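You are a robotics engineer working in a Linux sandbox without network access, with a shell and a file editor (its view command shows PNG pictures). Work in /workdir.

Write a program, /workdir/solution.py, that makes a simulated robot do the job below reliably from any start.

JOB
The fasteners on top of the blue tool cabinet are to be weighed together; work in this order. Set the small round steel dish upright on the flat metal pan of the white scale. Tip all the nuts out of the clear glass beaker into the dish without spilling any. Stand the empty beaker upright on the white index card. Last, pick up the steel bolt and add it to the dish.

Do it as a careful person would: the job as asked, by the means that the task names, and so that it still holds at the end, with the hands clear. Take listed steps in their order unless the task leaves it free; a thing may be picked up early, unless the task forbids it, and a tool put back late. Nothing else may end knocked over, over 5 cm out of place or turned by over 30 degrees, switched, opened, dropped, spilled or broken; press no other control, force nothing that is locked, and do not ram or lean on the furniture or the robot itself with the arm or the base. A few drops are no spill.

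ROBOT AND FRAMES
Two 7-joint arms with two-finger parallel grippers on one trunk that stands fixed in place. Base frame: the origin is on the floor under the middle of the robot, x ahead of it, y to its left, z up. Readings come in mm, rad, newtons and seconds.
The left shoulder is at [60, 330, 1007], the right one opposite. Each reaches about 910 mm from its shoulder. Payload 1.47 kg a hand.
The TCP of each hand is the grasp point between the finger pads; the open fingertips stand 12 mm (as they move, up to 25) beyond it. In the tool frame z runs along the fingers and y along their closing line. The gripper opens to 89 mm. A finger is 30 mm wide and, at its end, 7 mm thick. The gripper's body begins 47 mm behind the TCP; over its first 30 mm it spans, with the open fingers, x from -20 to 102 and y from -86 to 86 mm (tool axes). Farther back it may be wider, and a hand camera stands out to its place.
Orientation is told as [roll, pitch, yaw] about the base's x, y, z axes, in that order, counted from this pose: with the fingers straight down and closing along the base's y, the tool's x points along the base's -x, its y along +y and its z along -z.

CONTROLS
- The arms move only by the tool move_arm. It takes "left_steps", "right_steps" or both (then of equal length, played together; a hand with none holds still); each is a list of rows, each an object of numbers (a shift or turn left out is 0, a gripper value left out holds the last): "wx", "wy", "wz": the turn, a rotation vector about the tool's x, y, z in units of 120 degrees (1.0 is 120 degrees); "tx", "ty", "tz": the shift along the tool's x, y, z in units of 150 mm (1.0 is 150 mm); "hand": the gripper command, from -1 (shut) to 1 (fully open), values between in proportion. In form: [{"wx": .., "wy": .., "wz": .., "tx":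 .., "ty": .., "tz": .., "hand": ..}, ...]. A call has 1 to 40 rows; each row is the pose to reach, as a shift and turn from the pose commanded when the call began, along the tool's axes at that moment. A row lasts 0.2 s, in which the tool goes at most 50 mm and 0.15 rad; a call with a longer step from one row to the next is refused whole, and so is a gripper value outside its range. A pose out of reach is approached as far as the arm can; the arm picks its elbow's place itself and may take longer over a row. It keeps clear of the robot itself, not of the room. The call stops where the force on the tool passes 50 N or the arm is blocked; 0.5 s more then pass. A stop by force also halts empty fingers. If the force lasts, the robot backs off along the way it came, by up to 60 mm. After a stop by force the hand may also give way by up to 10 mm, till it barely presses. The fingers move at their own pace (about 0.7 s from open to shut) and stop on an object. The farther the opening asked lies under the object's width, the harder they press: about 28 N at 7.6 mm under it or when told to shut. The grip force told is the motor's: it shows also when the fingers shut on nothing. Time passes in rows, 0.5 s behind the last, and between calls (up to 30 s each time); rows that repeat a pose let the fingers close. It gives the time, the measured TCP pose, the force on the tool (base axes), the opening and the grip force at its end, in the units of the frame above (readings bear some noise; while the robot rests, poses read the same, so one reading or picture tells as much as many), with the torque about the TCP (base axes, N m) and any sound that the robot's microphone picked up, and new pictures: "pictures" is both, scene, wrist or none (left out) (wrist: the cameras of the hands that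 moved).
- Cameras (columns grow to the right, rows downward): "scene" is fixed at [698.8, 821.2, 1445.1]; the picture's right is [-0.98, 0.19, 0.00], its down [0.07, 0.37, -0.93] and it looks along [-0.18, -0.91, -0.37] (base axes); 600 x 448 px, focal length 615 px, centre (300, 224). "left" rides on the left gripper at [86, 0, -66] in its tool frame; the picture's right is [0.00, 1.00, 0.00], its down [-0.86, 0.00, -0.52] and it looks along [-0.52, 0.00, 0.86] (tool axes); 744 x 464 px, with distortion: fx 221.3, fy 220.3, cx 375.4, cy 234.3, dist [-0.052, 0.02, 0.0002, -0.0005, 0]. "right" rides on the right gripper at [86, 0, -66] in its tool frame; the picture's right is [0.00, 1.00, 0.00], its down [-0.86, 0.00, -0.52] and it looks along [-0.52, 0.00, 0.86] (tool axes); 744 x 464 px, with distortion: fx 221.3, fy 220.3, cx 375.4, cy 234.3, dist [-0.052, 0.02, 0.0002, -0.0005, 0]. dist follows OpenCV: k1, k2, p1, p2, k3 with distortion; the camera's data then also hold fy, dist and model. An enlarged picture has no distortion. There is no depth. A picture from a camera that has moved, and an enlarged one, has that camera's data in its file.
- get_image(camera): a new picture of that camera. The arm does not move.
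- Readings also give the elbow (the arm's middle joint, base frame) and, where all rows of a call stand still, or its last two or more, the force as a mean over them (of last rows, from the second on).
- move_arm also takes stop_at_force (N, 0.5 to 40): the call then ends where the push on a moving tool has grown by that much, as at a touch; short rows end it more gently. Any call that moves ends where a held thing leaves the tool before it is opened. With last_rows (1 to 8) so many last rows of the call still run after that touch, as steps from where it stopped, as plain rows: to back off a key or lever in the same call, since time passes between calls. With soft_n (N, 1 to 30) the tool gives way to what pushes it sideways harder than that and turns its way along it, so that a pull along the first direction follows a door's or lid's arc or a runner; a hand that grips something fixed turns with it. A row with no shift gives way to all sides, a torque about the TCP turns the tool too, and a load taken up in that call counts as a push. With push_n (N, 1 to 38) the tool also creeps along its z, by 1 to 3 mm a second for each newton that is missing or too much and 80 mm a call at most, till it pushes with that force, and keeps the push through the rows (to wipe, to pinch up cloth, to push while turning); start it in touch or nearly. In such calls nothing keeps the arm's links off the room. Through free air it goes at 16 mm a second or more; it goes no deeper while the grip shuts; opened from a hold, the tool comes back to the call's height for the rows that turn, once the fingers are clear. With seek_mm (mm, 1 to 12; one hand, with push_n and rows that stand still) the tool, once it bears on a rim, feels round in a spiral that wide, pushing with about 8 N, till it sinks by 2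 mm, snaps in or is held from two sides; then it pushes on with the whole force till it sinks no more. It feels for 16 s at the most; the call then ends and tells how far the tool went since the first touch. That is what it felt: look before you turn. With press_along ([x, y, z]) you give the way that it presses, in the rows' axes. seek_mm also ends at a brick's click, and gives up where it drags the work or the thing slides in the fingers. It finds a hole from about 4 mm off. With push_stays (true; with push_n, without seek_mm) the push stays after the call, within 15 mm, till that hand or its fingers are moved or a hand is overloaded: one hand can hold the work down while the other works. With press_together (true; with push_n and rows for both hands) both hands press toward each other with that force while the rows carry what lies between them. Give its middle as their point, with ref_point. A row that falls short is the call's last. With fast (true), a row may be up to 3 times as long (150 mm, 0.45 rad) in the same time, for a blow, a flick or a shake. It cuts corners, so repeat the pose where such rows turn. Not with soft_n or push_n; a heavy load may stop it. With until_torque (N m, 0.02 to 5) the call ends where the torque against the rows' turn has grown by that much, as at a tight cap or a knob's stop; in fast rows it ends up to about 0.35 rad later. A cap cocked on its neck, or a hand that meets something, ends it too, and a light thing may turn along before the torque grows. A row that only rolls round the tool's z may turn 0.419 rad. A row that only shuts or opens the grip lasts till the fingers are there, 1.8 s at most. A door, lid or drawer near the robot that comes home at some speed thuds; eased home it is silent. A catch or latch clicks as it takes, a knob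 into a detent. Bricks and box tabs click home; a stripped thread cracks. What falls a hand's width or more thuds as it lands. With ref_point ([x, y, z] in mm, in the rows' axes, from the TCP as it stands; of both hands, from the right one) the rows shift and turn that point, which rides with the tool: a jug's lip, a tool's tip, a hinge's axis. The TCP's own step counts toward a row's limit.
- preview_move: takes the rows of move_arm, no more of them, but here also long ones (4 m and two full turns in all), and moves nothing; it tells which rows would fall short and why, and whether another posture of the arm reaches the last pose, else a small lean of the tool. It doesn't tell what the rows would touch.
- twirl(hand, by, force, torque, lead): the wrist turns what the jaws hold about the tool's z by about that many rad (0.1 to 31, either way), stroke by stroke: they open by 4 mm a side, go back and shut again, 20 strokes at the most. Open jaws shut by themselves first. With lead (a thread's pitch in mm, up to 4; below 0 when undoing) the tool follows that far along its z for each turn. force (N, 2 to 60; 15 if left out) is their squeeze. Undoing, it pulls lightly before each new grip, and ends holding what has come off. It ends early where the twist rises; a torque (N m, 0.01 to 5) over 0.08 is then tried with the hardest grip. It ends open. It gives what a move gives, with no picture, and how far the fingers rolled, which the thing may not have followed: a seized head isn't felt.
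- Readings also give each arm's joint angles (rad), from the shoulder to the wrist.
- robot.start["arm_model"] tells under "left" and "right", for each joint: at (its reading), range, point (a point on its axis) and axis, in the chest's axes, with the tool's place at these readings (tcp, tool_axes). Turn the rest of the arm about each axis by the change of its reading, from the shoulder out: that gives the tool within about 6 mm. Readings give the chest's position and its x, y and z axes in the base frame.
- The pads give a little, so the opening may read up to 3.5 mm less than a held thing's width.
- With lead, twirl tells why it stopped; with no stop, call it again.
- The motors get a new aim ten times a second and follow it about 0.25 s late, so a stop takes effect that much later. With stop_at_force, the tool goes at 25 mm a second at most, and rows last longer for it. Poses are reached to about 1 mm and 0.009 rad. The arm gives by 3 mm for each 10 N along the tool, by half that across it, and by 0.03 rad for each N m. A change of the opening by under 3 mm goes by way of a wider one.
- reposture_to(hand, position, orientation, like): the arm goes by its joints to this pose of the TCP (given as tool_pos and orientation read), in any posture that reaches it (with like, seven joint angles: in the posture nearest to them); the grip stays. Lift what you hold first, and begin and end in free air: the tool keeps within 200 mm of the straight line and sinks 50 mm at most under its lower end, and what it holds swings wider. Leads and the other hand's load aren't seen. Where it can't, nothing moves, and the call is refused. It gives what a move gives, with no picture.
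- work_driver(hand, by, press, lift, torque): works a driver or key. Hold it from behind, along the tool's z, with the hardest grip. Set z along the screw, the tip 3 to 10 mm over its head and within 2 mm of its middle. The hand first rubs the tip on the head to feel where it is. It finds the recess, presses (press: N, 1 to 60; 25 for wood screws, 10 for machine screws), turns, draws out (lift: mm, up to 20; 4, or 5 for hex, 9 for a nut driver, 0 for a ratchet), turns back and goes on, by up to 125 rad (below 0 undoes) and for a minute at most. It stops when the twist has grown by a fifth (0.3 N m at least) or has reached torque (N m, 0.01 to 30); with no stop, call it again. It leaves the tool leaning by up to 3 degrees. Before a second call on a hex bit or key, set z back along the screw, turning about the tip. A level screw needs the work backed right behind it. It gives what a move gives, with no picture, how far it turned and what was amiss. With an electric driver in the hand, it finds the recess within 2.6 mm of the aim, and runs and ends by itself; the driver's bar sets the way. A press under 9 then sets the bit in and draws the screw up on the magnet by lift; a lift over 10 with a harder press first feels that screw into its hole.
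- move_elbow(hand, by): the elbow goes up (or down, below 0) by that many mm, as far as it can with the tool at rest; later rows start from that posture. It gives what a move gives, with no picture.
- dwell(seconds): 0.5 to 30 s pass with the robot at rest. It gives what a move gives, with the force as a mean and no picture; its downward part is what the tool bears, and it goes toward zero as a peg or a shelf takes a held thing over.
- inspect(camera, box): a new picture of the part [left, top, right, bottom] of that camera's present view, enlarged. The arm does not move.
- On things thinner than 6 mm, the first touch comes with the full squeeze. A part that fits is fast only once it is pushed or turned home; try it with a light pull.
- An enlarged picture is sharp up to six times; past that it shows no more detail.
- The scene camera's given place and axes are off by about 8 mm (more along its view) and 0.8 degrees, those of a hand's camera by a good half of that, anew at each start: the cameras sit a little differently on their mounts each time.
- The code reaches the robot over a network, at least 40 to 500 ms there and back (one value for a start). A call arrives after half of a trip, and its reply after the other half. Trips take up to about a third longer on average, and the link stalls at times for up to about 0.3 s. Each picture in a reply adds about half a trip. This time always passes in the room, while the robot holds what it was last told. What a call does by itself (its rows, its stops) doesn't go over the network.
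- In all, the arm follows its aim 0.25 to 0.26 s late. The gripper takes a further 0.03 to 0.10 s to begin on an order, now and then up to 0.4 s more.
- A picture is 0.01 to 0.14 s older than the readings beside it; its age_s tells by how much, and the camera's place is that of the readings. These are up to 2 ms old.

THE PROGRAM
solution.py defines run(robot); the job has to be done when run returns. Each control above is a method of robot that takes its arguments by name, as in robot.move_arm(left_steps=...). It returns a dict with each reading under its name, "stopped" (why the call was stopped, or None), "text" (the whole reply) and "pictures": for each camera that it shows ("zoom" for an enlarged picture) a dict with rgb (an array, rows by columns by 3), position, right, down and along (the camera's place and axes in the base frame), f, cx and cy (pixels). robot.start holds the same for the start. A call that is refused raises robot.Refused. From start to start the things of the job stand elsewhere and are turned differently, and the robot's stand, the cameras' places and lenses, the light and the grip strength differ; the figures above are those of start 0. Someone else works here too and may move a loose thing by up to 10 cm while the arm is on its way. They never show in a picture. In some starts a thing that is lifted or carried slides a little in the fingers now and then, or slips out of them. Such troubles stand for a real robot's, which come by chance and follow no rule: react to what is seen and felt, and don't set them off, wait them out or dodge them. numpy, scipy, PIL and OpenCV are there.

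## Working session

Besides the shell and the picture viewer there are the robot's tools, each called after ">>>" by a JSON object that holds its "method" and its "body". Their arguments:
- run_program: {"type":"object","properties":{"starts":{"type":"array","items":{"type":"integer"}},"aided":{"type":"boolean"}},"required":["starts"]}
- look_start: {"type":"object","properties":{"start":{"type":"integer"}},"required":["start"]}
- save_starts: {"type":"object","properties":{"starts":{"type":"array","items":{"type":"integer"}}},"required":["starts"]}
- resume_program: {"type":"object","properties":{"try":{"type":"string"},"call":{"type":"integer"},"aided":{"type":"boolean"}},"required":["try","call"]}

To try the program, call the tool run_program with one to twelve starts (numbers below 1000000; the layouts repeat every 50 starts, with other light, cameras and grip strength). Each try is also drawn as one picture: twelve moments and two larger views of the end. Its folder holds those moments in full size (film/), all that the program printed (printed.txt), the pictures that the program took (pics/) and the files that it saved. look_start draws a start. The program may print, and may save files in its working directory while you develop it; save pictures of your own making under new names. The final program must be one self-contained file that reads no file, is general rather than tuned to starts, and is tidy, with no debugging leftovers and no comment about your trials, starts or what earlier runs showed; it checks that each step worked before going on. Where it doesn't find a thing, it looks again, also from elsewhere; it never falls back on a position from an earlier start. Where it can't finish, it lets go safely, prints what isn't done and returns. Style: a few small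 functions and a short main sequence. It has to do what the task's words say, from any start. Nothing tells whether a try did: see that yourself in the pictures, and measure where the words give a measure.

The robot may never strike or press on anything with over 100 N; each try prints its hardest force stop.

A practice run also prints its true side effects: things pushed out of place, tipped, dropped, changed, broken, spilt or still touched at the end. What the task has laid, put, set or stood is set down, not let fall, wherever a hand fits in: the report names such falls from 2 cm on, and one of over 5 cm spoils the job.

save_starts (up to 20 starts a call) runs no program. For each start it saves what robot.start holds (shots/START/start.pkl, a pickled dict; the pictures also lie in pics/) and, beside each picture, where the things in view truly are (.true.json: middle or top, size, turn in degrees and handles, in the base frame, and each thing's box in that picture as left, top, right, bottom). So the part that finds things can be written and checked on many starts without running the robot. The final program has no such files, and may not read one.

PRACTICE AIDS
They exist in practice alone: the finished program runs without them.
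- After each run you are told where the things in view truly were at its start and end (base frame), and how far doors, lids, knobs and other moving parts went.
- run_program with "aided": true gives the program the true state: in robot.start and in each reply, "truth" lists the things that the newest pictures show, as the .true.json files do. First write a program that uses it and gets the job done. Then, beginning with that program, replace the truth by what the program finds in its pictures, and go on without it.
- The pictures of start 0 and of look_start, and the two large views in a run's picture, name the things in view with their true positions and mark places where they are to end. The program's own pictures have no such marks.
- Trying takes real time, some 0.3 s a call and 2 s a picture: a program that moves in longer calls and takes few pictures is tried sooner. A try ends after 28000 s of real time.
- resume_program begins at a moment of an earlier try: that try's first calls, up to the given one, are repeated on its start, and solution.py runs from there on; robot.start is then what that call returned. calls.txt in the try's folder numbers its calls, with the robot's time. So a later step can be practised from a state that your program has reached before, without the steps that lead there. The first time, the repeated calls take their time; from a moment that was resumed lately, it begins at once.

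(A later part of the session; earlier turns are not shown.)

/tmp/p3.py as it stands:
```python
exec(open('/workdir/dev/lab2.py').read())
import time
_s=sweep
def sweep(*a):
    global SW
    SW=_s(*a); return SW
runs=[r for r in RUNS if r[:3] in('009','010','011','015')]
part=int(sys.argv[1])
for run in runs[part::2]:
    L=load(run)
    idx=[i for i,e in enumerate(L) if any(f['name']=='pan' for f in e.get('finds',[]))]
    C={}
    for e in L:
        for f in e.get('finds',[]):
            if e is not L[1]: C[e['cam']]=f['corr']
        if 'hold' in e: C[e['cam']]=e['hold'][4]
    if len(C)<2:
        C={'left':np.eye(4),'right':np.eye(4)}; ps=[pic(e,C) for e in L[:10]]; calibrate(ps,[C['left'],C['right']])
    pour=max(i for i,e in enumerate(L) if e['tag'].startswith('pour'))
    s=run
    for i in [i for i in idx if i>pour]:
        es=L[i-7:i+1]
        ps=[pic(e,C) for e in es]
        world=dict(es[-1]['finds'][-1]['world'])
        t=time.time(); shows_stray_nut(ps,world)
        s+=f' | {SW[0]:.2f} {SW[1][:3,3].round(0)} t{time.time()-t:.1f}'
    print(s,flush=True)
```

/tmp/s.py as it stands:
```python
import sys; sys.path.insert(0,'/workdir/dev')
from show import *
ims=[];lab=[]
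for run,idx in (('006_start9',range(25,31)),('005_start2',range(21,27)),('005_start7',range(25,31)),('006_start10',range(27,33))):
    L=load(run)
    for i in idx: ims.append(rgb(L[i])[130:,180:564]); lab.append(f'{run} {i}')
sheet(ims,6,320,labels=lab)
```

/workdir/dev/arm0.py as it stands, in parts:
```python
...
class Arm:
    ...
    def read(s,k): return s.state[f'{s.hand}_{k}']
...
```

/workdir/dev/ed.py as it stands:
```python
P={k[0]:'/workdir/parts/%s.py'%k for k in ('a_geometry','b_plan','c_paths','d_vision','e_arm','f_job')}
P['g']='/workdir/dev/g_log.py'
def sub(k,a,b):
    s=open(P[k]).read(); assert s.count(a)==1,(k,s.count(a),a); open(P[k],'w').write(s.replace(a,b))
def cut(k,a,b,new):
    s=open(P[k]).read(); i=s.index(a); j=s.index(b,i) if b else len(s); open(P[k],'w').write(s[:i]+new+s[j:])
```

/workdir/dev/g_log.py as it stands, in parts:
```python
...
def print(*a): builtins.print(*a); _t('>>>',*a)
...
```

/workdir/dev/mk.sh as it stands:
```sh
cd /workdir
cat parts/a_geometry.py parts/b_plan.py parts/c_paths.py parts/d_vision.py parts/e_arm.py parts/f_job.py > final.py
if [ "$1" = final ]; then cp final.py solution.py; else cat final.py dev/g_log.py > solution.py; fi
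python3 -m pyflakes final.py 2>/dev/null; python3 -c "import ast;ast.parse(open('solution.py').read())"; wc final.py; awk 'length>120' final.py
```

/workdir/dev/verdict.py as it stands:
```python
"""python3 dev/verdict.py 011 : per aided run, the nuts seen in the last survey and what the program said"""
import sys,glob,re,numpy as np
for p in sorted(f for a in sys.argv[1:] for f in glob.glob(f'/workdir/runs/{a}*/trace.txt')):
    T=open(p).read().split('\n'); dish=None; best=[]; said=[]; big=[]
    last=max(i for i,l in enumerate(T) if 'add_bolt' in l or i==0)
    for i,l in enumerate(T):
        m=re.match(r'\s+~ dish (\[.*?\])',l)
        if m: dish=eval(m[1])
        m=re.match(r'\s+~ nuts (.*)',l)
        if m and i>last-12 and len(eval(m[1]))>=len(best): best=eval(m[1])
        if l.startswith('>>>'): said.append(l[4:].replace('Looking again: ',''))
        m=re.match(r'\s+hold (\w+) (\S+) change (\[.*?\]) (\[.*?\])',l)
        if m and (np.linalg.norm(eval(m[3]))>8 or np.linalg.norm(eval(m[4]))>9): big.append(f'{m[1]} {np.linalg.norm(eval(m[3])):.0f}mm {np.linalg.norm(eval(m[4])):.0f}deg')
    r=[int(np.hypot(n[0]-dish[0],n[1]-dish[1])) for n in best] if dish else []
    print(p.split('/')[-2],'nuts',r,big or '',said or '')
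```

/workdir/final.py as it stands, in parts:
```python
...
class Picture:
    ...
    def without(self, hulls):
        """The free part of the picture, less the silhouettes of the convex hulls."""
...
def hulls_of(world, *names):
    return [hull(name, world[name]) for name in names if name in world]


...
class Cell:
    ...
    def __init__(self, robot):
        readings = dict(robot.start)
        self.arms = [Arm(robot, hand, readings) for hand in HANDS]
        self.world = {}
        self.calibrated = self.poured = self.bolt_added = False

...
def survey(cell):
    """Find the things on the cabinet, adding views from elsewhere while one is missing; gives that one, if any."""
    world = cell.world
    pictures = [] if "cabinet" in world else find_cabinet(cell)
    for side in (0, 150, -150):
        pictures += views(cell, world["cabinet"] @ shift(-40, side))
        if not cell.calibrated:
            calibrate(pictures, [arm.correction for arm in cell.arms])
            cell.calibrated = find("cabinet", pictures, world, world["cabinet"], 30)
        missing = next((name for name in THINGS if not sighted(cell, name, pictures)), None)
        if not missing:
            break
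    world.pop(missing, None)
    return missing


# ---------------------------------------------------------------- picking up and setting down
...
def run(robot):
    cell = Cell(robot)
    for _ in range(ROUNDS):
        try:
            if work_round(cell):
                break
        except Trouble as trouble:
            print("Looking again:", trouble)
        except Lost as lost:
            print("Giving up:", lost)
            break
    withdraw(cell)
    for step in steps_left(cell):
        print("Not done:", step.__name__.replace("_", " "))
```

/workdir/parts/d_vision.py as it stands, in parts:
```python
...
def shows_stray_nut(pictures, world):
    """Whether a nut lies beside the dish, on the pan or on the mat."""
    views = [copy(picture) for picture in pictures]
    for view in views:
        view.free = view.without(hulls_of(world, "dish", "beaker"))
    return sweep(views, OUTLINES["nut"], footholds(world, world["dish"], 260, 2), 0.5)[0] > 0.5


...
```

```bash
cd /workdir && python3 - <<'E'
exec(open('dev/ed.py').read())
sub('d','view.without(hulls_of(world, "dish", "beaker"))','view.without(hulls_of(world, "dish", "beaker", "card"))')
sub('e','self.calibrated = self.poured = self.bolt_added = False','self.calibrated = self.poured = self.spilt = self.bolt_added = False')
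sub('e','''        if not missing:
            break
    world.pop(missing, None)
    return missing
''','''        if not missing:
            cell.spilt = cell.poured and shows_stray_nut(pictures, world)
            return None
    world.pop(missing, None)
    return missing
''')
sub('f','''        print("Not done:", step.__name__.replace("_", " "))
''','''        print("Not done:", step.__name__.replace("_", " "))
    if cell.spilt:
        print("Not done as asked: a nut lies spilt beside the dish")
''')
E
sh dev/mk.sh
(OMP_NUM_THREADS=1 python3 /tmp/p3.py 0 > /tmp/o0 2>&1 & OMP_NUM_THREADS=1 python3 /tmp/p3.py 1 > /tmp/o1 2>&1; wait); cat /tmp/o0 /tmp/o1 | grep -o "| 0\.[0-9]*" | sort | uniq -c | tail -8; grep -n "def survey" -A18 final.py; grep -c "" parts/e_arm.py parts/f_job.py
```

```text
 1152  6461 52744 final.py
      2 | 0.28
      4 | 0.29
      1 | 0.30
      2 | 0.31
      1 | 0.32
      3 | 0.33
      1 | 0.67
      1 | 0.68
967:def survey(cell):
968-    """Find the things on the cabinet, adding views from elsewhere while one is missing; gives that one, if any."""
969-    world = cell.world
970-    pictures = [] if "cabinet" in world else find_cabinet(cell)
971-    for side in (0, 150, -150):
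972-        pictures += views(cell, world["cabinet"] @ shift(-40, side))
973-        if not cell.calibrated:
974-            calibrate(pictures, [arm.correction for arm in cell.arms])
975-            cell.calibrated = find("cabinet", pictures, world, world["cabinet"], 30)
976-        missing = next((name for name in THINGS if not sighted(cell, name, pictures)), None)
977-        if not missing:
978-            break
979-    world.pop(missing, None)
980-    return missing
981-
982-
983-# ---------------------------------------------------------------- picking up and setting down
984-
985-def approach(cell, arm):
parts/e_arm.py:118
parts/f_job.py:257Traceback (most recent call last):
  File "<stdin>", line 3, in <module>
  File "<string>", line 4, in sub
AssertionError: ('e', 0, 'self.calibrated = self.poured = self.bolt_added = False')
```

```bash
cd /workdir && python3 - <<'E'
exec(open('dev/ed.py').read())
sub('f','self.calibrated = self.poured = self.bolt_added = False','self.calibrated = self.poured = self.spilt = self.bolt_added = False')
sub('f','''        if not missing:
            break
    world.pop(missing, None)
    return missing
''','''        if not missing:
            cell.spilt = cell.poured and shows_stray_nut(pictures, world)
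            return None
    world.pop(missing, None)
    return missing
''')
sub('f','''        print("Not done:", step.__name__.replace("_", " "))
''','''        print("Not done:", step.__name__.replace("_", " "))
    if cell.spilt:
        print("Not done as asked: a nut lies spilt beside the dish")
''')
E
sh dev/mk.sh; for r in 009 010 011 015; do for d in runs/${r}_*; do grep -h "STOPPED\|^>>>" $d/trace.txt | grep -B1 "not between the fingers" | grep "^#" | awk -v d=$(basename $d) '{print d,$1,$3,$5,$6,$7}'; done; done
```

```text
 1155  6483 52925 final.py
009_start27 #89 add_bolt/carry_along [592.4, 92.8, 1129.0]
010_start50 #32 set_dish_on_scale/pick_up [685.4, -266.4, 1113.7]
010_start52 #32 set_dish_on_scale/pick_up [603.3, -103.1, 1112.9]
011_start52 #54 pour_nuts/pick_up [482.1, -107.3, 1132.7]
011_start52 #124 add_bolt/pick_up [501.3, -14.8, 1069.3]
011_start52 #155 add_bolt/pick_up [498.2, -20.5, 1063.9]
015_start104 #55 pour_nuts/pick_up [520.2, -23.2, 1138.7]
015_start126 #131 add_bolt/pick_up [637.2, -60.5, 1090.1]
015_start77 #111 add_bolt/pick_up [490.3, -0.5, 1078.2]
015_start77 #142 add_bolt/pick_up [535.8, 8.3, 1117.2]
015_start79 #52 free_hands [818.7, -167.2, 1134.8]
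```

>>> {"method": "run_program", "body": {"starts": [127,103,125], "aided": true}}

```text
start 127: the program ran to its end; ended at 341 s after 120 calls; force stops 0; side effects: none; picture: runs/016_start127/film.png
truly, at the start (base frame, mm): steel parts dish middle [795.0, -140.0, 981.0], turned -86.0 degrees; bench scale pan top [704.0, 190.0, 1030.0], turned -90.0 degrees; lab beaker middle [624.0, -112.0, 1007.0], turned 90.0 degrees; card top [599.0, -206.0, 962.0], turned 175.0 degrees; bolt middle [495.0, -4.0, 969.0], turned -32.0 degrees; nut dish top [795.0, -140.0, 974.0], turned -86.0 degrees
truly, at the end (base frame, mm): steel parts dish middle [703.0, 185.0, 1051.0], turned -65.0 degrees; bench scale pan top [704.0, 190.0, 1030.0], turned -90.0 degrees; lab beaker middle [598.0, -206.0, 1010.0], turned 58.0 degrees; nut middle [752.0, 203.0, 1052.0], turned -152.0 degrees; nut middle [739.0, 215.0, 1048.0], turned 150.0 degrees; nut middle [716.0, 196.0, 1052.0], turned -90.0 degrees; card top [599.0, -206.0, 962.0], turned 175.0 degrees; bolt middle [708.0, 179.0, 1053.0], turned -73.0 degrees; nut dish top [703.0, 185.0, 1044.0], turned -65.0 degrees; insulating tape middle [298.0, -540.0, 869.0], turned -90.0 degrees; tester power switch middle [526.0, -555.0, 910.0], turned to -30.0 degrees (shut -30.0, open 30.0); marker pen middle [268.0, -750.0, 869.0], turned -82.0 degrees; tester mode dial middle [527.0, -647.0, 910.0], turned to -66.0 degrees (shut -66.0, open 66.0); cell tester plug middle [586.0, -445.0, 916.0], turned -90.0 degrees
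truly, parts that move: tester power switch turns from -30 (shut) to 30 (open) degrees: -30 at the start, -30 to -30 on the way, -30 at the end; tester mode dial turns from -66 (shut) to 66 (open) degrees: -66 at the start, -66 to -66 on the way, -66 at the end; top tool cabinet drawer slides from 0 (shut) to 375 (open) mm: 0 at the start, 0 to 0 on the way, 0 at the end; scale power key slides from 0 (shut) to 2 (open) mm: -0 at the start, -0 to -0 on the way, -0 at the end; scale tare key slides from 0 (shut) to 2 (open) mm: -0 at the start, -0 to -0 on the way, -0 at the end; first aid cabinet door turns from 0 (shut) to 105 (open) degrees: 0 at the start, 0 to 0 on the way, 0 at the end; second tool cabinet drawer slides from 0 (shut) to 375 (open) mm: 0 at the start, 0 to 0 on the way, 0 at the end; third tool cabinet drawer slides from 0 (shut) to 375 (open) mm: 0 at the start, 0 to 0 on the way, 0 at the end

start 103: the program ran to its end; ended at 296 s after 120 calls; force stops 0; side effects: none; picture: runs/016_start103/film.png
truly, at the start (base frame, mm): steel parts dish middle [753.0, -231.0, 981.0], turned 99.0 degrees; bench scale pan top [637.0, 140.0, 1030.0], turned -90.0 degrees; lab beaker middle [557.0, -162.0, 1007.0], turned 90.0 degrees; card top [528.0, -58.0, 962.0], turned 7.0 degrees; bolt middle [455.0, 45.0, 969.0], turned -98.0 degrees; nut dish top [753.0, -231.0, 974.0], turned 99.0 degrees; index card middle [528.0, -58.0, 961.0], turned -169.0 degrees; bench scale middle [669.0, 140.0, 995.0], turned 90.0 degrees
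truly, at the end (base frame, mm): steel parts dish middle [629.0, 138.0, 1051.0], turned 139.0 degrees; bench scale pan top [637.0, 140.0, 1030.0], turned -90.0 degrees; lab beaker middle [527.0, -60.0, 1010.0], turned 114.0 degrees; nut middle [617.0, 179.0, 1048.0], turned 70.0 degrees; nut middle [648.0, 182.0, 1048.0], turned 138.0 degrees; nut middle [598.0, 179.0, 1048.0], turned -170.0 degrees; nut middle [597.0, 146.0, 1048.0], turned 129.0 degrees; card top [528.0, -58.0, 962.0], turned 7.0 degrees; bolt middle [627.0, 136.0, 1053.0], turned -95.0 degrees; nut dish top [629.0, 138.0, 1044.0], turned 139.0 degrees; insulating tape middle [248.0, -590.0, 869.0], turned -90.0 degrees; tester power switch middle [476.0, -605.0, 910.0], turned to -30.0 degrees (shut -30.0, open 30.0); cell tester plug middle [536.0, -495.0, 916.0], turned -90.0 degrees; tester mode dial middle [476.0, -697.0, 910.0], turned to -66.0 degrees (shut -66.0, open 66.0)
truly, parts that move: tester power switch turns from -30 (shut) to 30 (open) degrees: -30 at the start, -30 to -30 on the way, -30 at the end; tester mode dial turns from -66 (shut) to 66 (open) degrees: -66 at the start, -66 to -66 on the way, -66 at the end; scale power key slides from 0 (shut) to 2 (open) mm: -0 at the start, -0 to -0 on the way, -0 at the end; scale tare key slides from 0 (shut) to 2 (open) mm: -0 at the start, -0 to -0 on the way, -0 at the end; top tool cabinet drawer slides from 0 (shut) to 375 (open) mm: 0 at the start, 0 to 0 on the way, 0 at the end; first aid cabinet door turns from 0 (shut) to 105 (open) degrees: 0 at the start, 0 to 0 on the way, 0 at the end; second tool cabinet drawer slides from 0 (shut) to 375 (open) mm: 0 at the start, 0 to 0 on the way, 0 at the end; third tool cabinet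 drawer slides from 0 (shut) to 375 (open) mm: 0 at the start, 0 to 0 on the way, 0 at the end

start 125: the program ran to its end; ended at 299 s after 120 calls; force stops 0; side effects: none; picture: runs/016_start125/film.png
truly, at the start (base frame, mm): steel parts dish middle [790.0, -147.0, 981.0], turned 12.0 degrees; bench scale pan top [707.0, 190.0, 1030.0], turned -90.0 degrees; lab beaker middle [627.0, -112.0, 1007.0], turned 90.0 degrees; card top [572.0, -228.0, 962.0], turned -170.0 degrees; bolt middle [519.0, 195.0, 969.0], turned 117.0 degrees; nut dish top [790.0, -147.0, 974.0], turned 12.0 degrees; index card middle [572.0, -228.0, 961.0], turned 14.0 degrees
truly, at the end (base frame, mm): steel parts dish middle [705.0, 189.0, 1051.0], turned 17.0 degrees; bench scale pan top [707.0, 190.0, 1030.0], turned -90.0 degrees; lab beaker middle [571.0, -230.0, 1010.0], turned 77.0 degrees; nut middle [696.0, 154.0, 1048.0], turned 108.0 degrees; nut middle [749.0, 194.0, 1048.0], turned -108.0 degrees; nut middle [719.0, 161.0, 1048.0], turned 26.0 degrees; nut middle [708.0, 190.0, 1048.0], turned -37.0 degrees; card top [572.0, -228.0, 962.0], turned -170.0 degrees; bolt middle [705.0, 187.0, 1060.0], turned 104.0 degrees; nut dish top [705.0, 189.0, 1044.0], turned 17.0 degrees; insulating tape middle [298.0, -540.0, 869.0], turned -90.0 degrees; tester power switch middle [526.0, -555.0, 910.0], turned to -30.0 degrees (shut -30.0, open 30.0); marker pen middle [268.0, -750.0, 869.0], turned -82.0 degrees; tester mode dial middle [527.0, -647.0, 910.0], turned to -66.0 degrees (shut -66.0, open 66.0); cell tester plug middle [586.0, -445.0, 916.0], turned -90.0 degrees
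truly, parts that move: tester power switch turns from -30 (shut) to 30 (open) degrees: -30 at the start, -30 to -30 on the way, -30 at the end; tester mode dial turns from -66 (shut) to 66 (open) degrees: -66 at the start, -66 to -66 on the way, -66 at the end; top tool cabinet drawer slides from 0 (shut) to 375 (open) mm: 0 at the start, 0 to 0 on the way, 0 at the end; scale power key slides from 0 (shut) to 2 (open) mm: -0 at the start, -0 to -0 on the way, -0 at the end; scale tare key slides from 0 (shut) to 2 (open) mm: -0 at the start, -0 to -0 on the way, -0 at the end; first aid cabinet door turns from 0 (shut) to 105 (open) degrees: 0 at the start, 0 to 0 on the way, 0 at the end; second tool cabinet drawer slides from 0 (shut) to 375 (open) mm: 0 at the start, 0 to 0 on the way, 0 at the end; third tool cabinet drawer slides from 0 (shut) to 375 (open) mm: 0 at the start, 0 to 0 on the way, 0 at the end
```

```bash
cd /workdir; python3 dev/verdict.py 016; python3 dev/sum.py 016 | grep -i "pan\|not found"; sh dev/mk.sh final; cmp final.py solution.py && cp solution.py old/final_v1.py; grep -n "truth\|open(\|pickle" solution.py; grep -n "#" solution.py
```

```text
016_start103 nuts [42, 47, 51, 32]  
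016_start125 nuts [36, 44, 31, 3]  
016_start127 nuts [] ['dish 12mm 3deg'] 
survey                pan          n=  6 min 0.87 (125) med 0.88 max 0.90  err med 2 max 3 (125)
 1155  6483 52925 final.py
19:# Sizes of the things. MAT is the height of the cabinet's top; the other heights count from a thing's foot.
29:# ---------------------------------------------------------------- geometry
116:# ---------------------------------------------------------------- planning
277:# ---------------------------------------------------------------- grasps and routes
278:# A grasp gives the tool's pose in the thing's own frame (the "hold"). A route gives the legs
279:# along which a held thing goes on. The last arguments of both are left to the search.
283:# The beaker's tilt at each stage of the pour, and the height of its lip over the dish's rim.
376:# The ways to take the things: how far the fingers open for it, and between which widths they close on it.
421:# ---------------------------------------------------------------- pictures
527:# ---------------------------------------------------------------- outlines
528:# An outline is a pair of point sets: points on a thing's edges, and the same a little farther along them.
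579:# ---------------------------------------------------------------- patches
580:# A patch is a rectangle that stands out from its border in a view from straight above.
659:# ---------------------------------------------------------------- finding the things
737:# For each thing the way to seek it, and the least score that counts as a find.
780:# ---------------------------------------------------------------- the arms
898:# ---------------------------------------------------------------- keeping track
984:# ---------------------------------------------------------------- picking up and setting down
1045:# ---------------------------------------------------------------- the job
1104:# What must have been found for each step. A thing needed only later may yet come out from behind another.
```

```bash
cd /workdir && grep -n "~ nuts\|END" runs/016_start127/trace.txt | tail -8; ls runs/016_start127 runs/016_start127/film runs/016_start127/pics | head -40
```

```text
24:      ~ nuts [[624, -125, 968], [643, -110, 968]]
80:      ~ nuts [[624, -95, 968], [624, -125, 968], [605, -110, 968], [643, -110, 968]]
94:      ~ nuts [[668, 245, 1136], [658, 217, 1136], [645, 237, 1136], [681, 224, 1136]]
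99:      ~ nuts [[611, 239, 1110], [608, 209, 1104], [602, 221, 1113], [614, 225, 1103]]
105:      ~ nuts [[597, 128, 1114], [618, 106, 1106], [608, 112, 1119], [607, 120, 1104]]
123:      ~ nuts [[714, 212, 1048], [752, 203, 1052], [739, 215, 1048]]
171:      ~ nuts [[714, 212, 1048], [752, 203, 1052], [739, 215, 1048], [703, 193, 1052]]
208:END nuts [[32, 1048], [52, 1052], [46, 1048], [17, 1052]]
runs/016_start127:
calls.txt
film
film.png
log.pkl
model.pkl
pics
printed.txt
solution.py
trace.txt

runs/016_start127/film:
00_0s.png
01_23s.png
02_36s.png
03_84s.png
04_97s.png
05_136s.png
06_156s.png
07_187s.png
08_210s.png
09_264s.png
10_297s.png
11_341s.png

runs/016_start127/pics:
000_left.json
000_left.png
000_right.json
000_right.png
000_scene.json
000_scene.png
001_zoom.json
001_zoom.png
002_zoom.json
002_zoom.png
006_zoom.json
006_zoom.png
009_zoom.json
009_zoom.png
```

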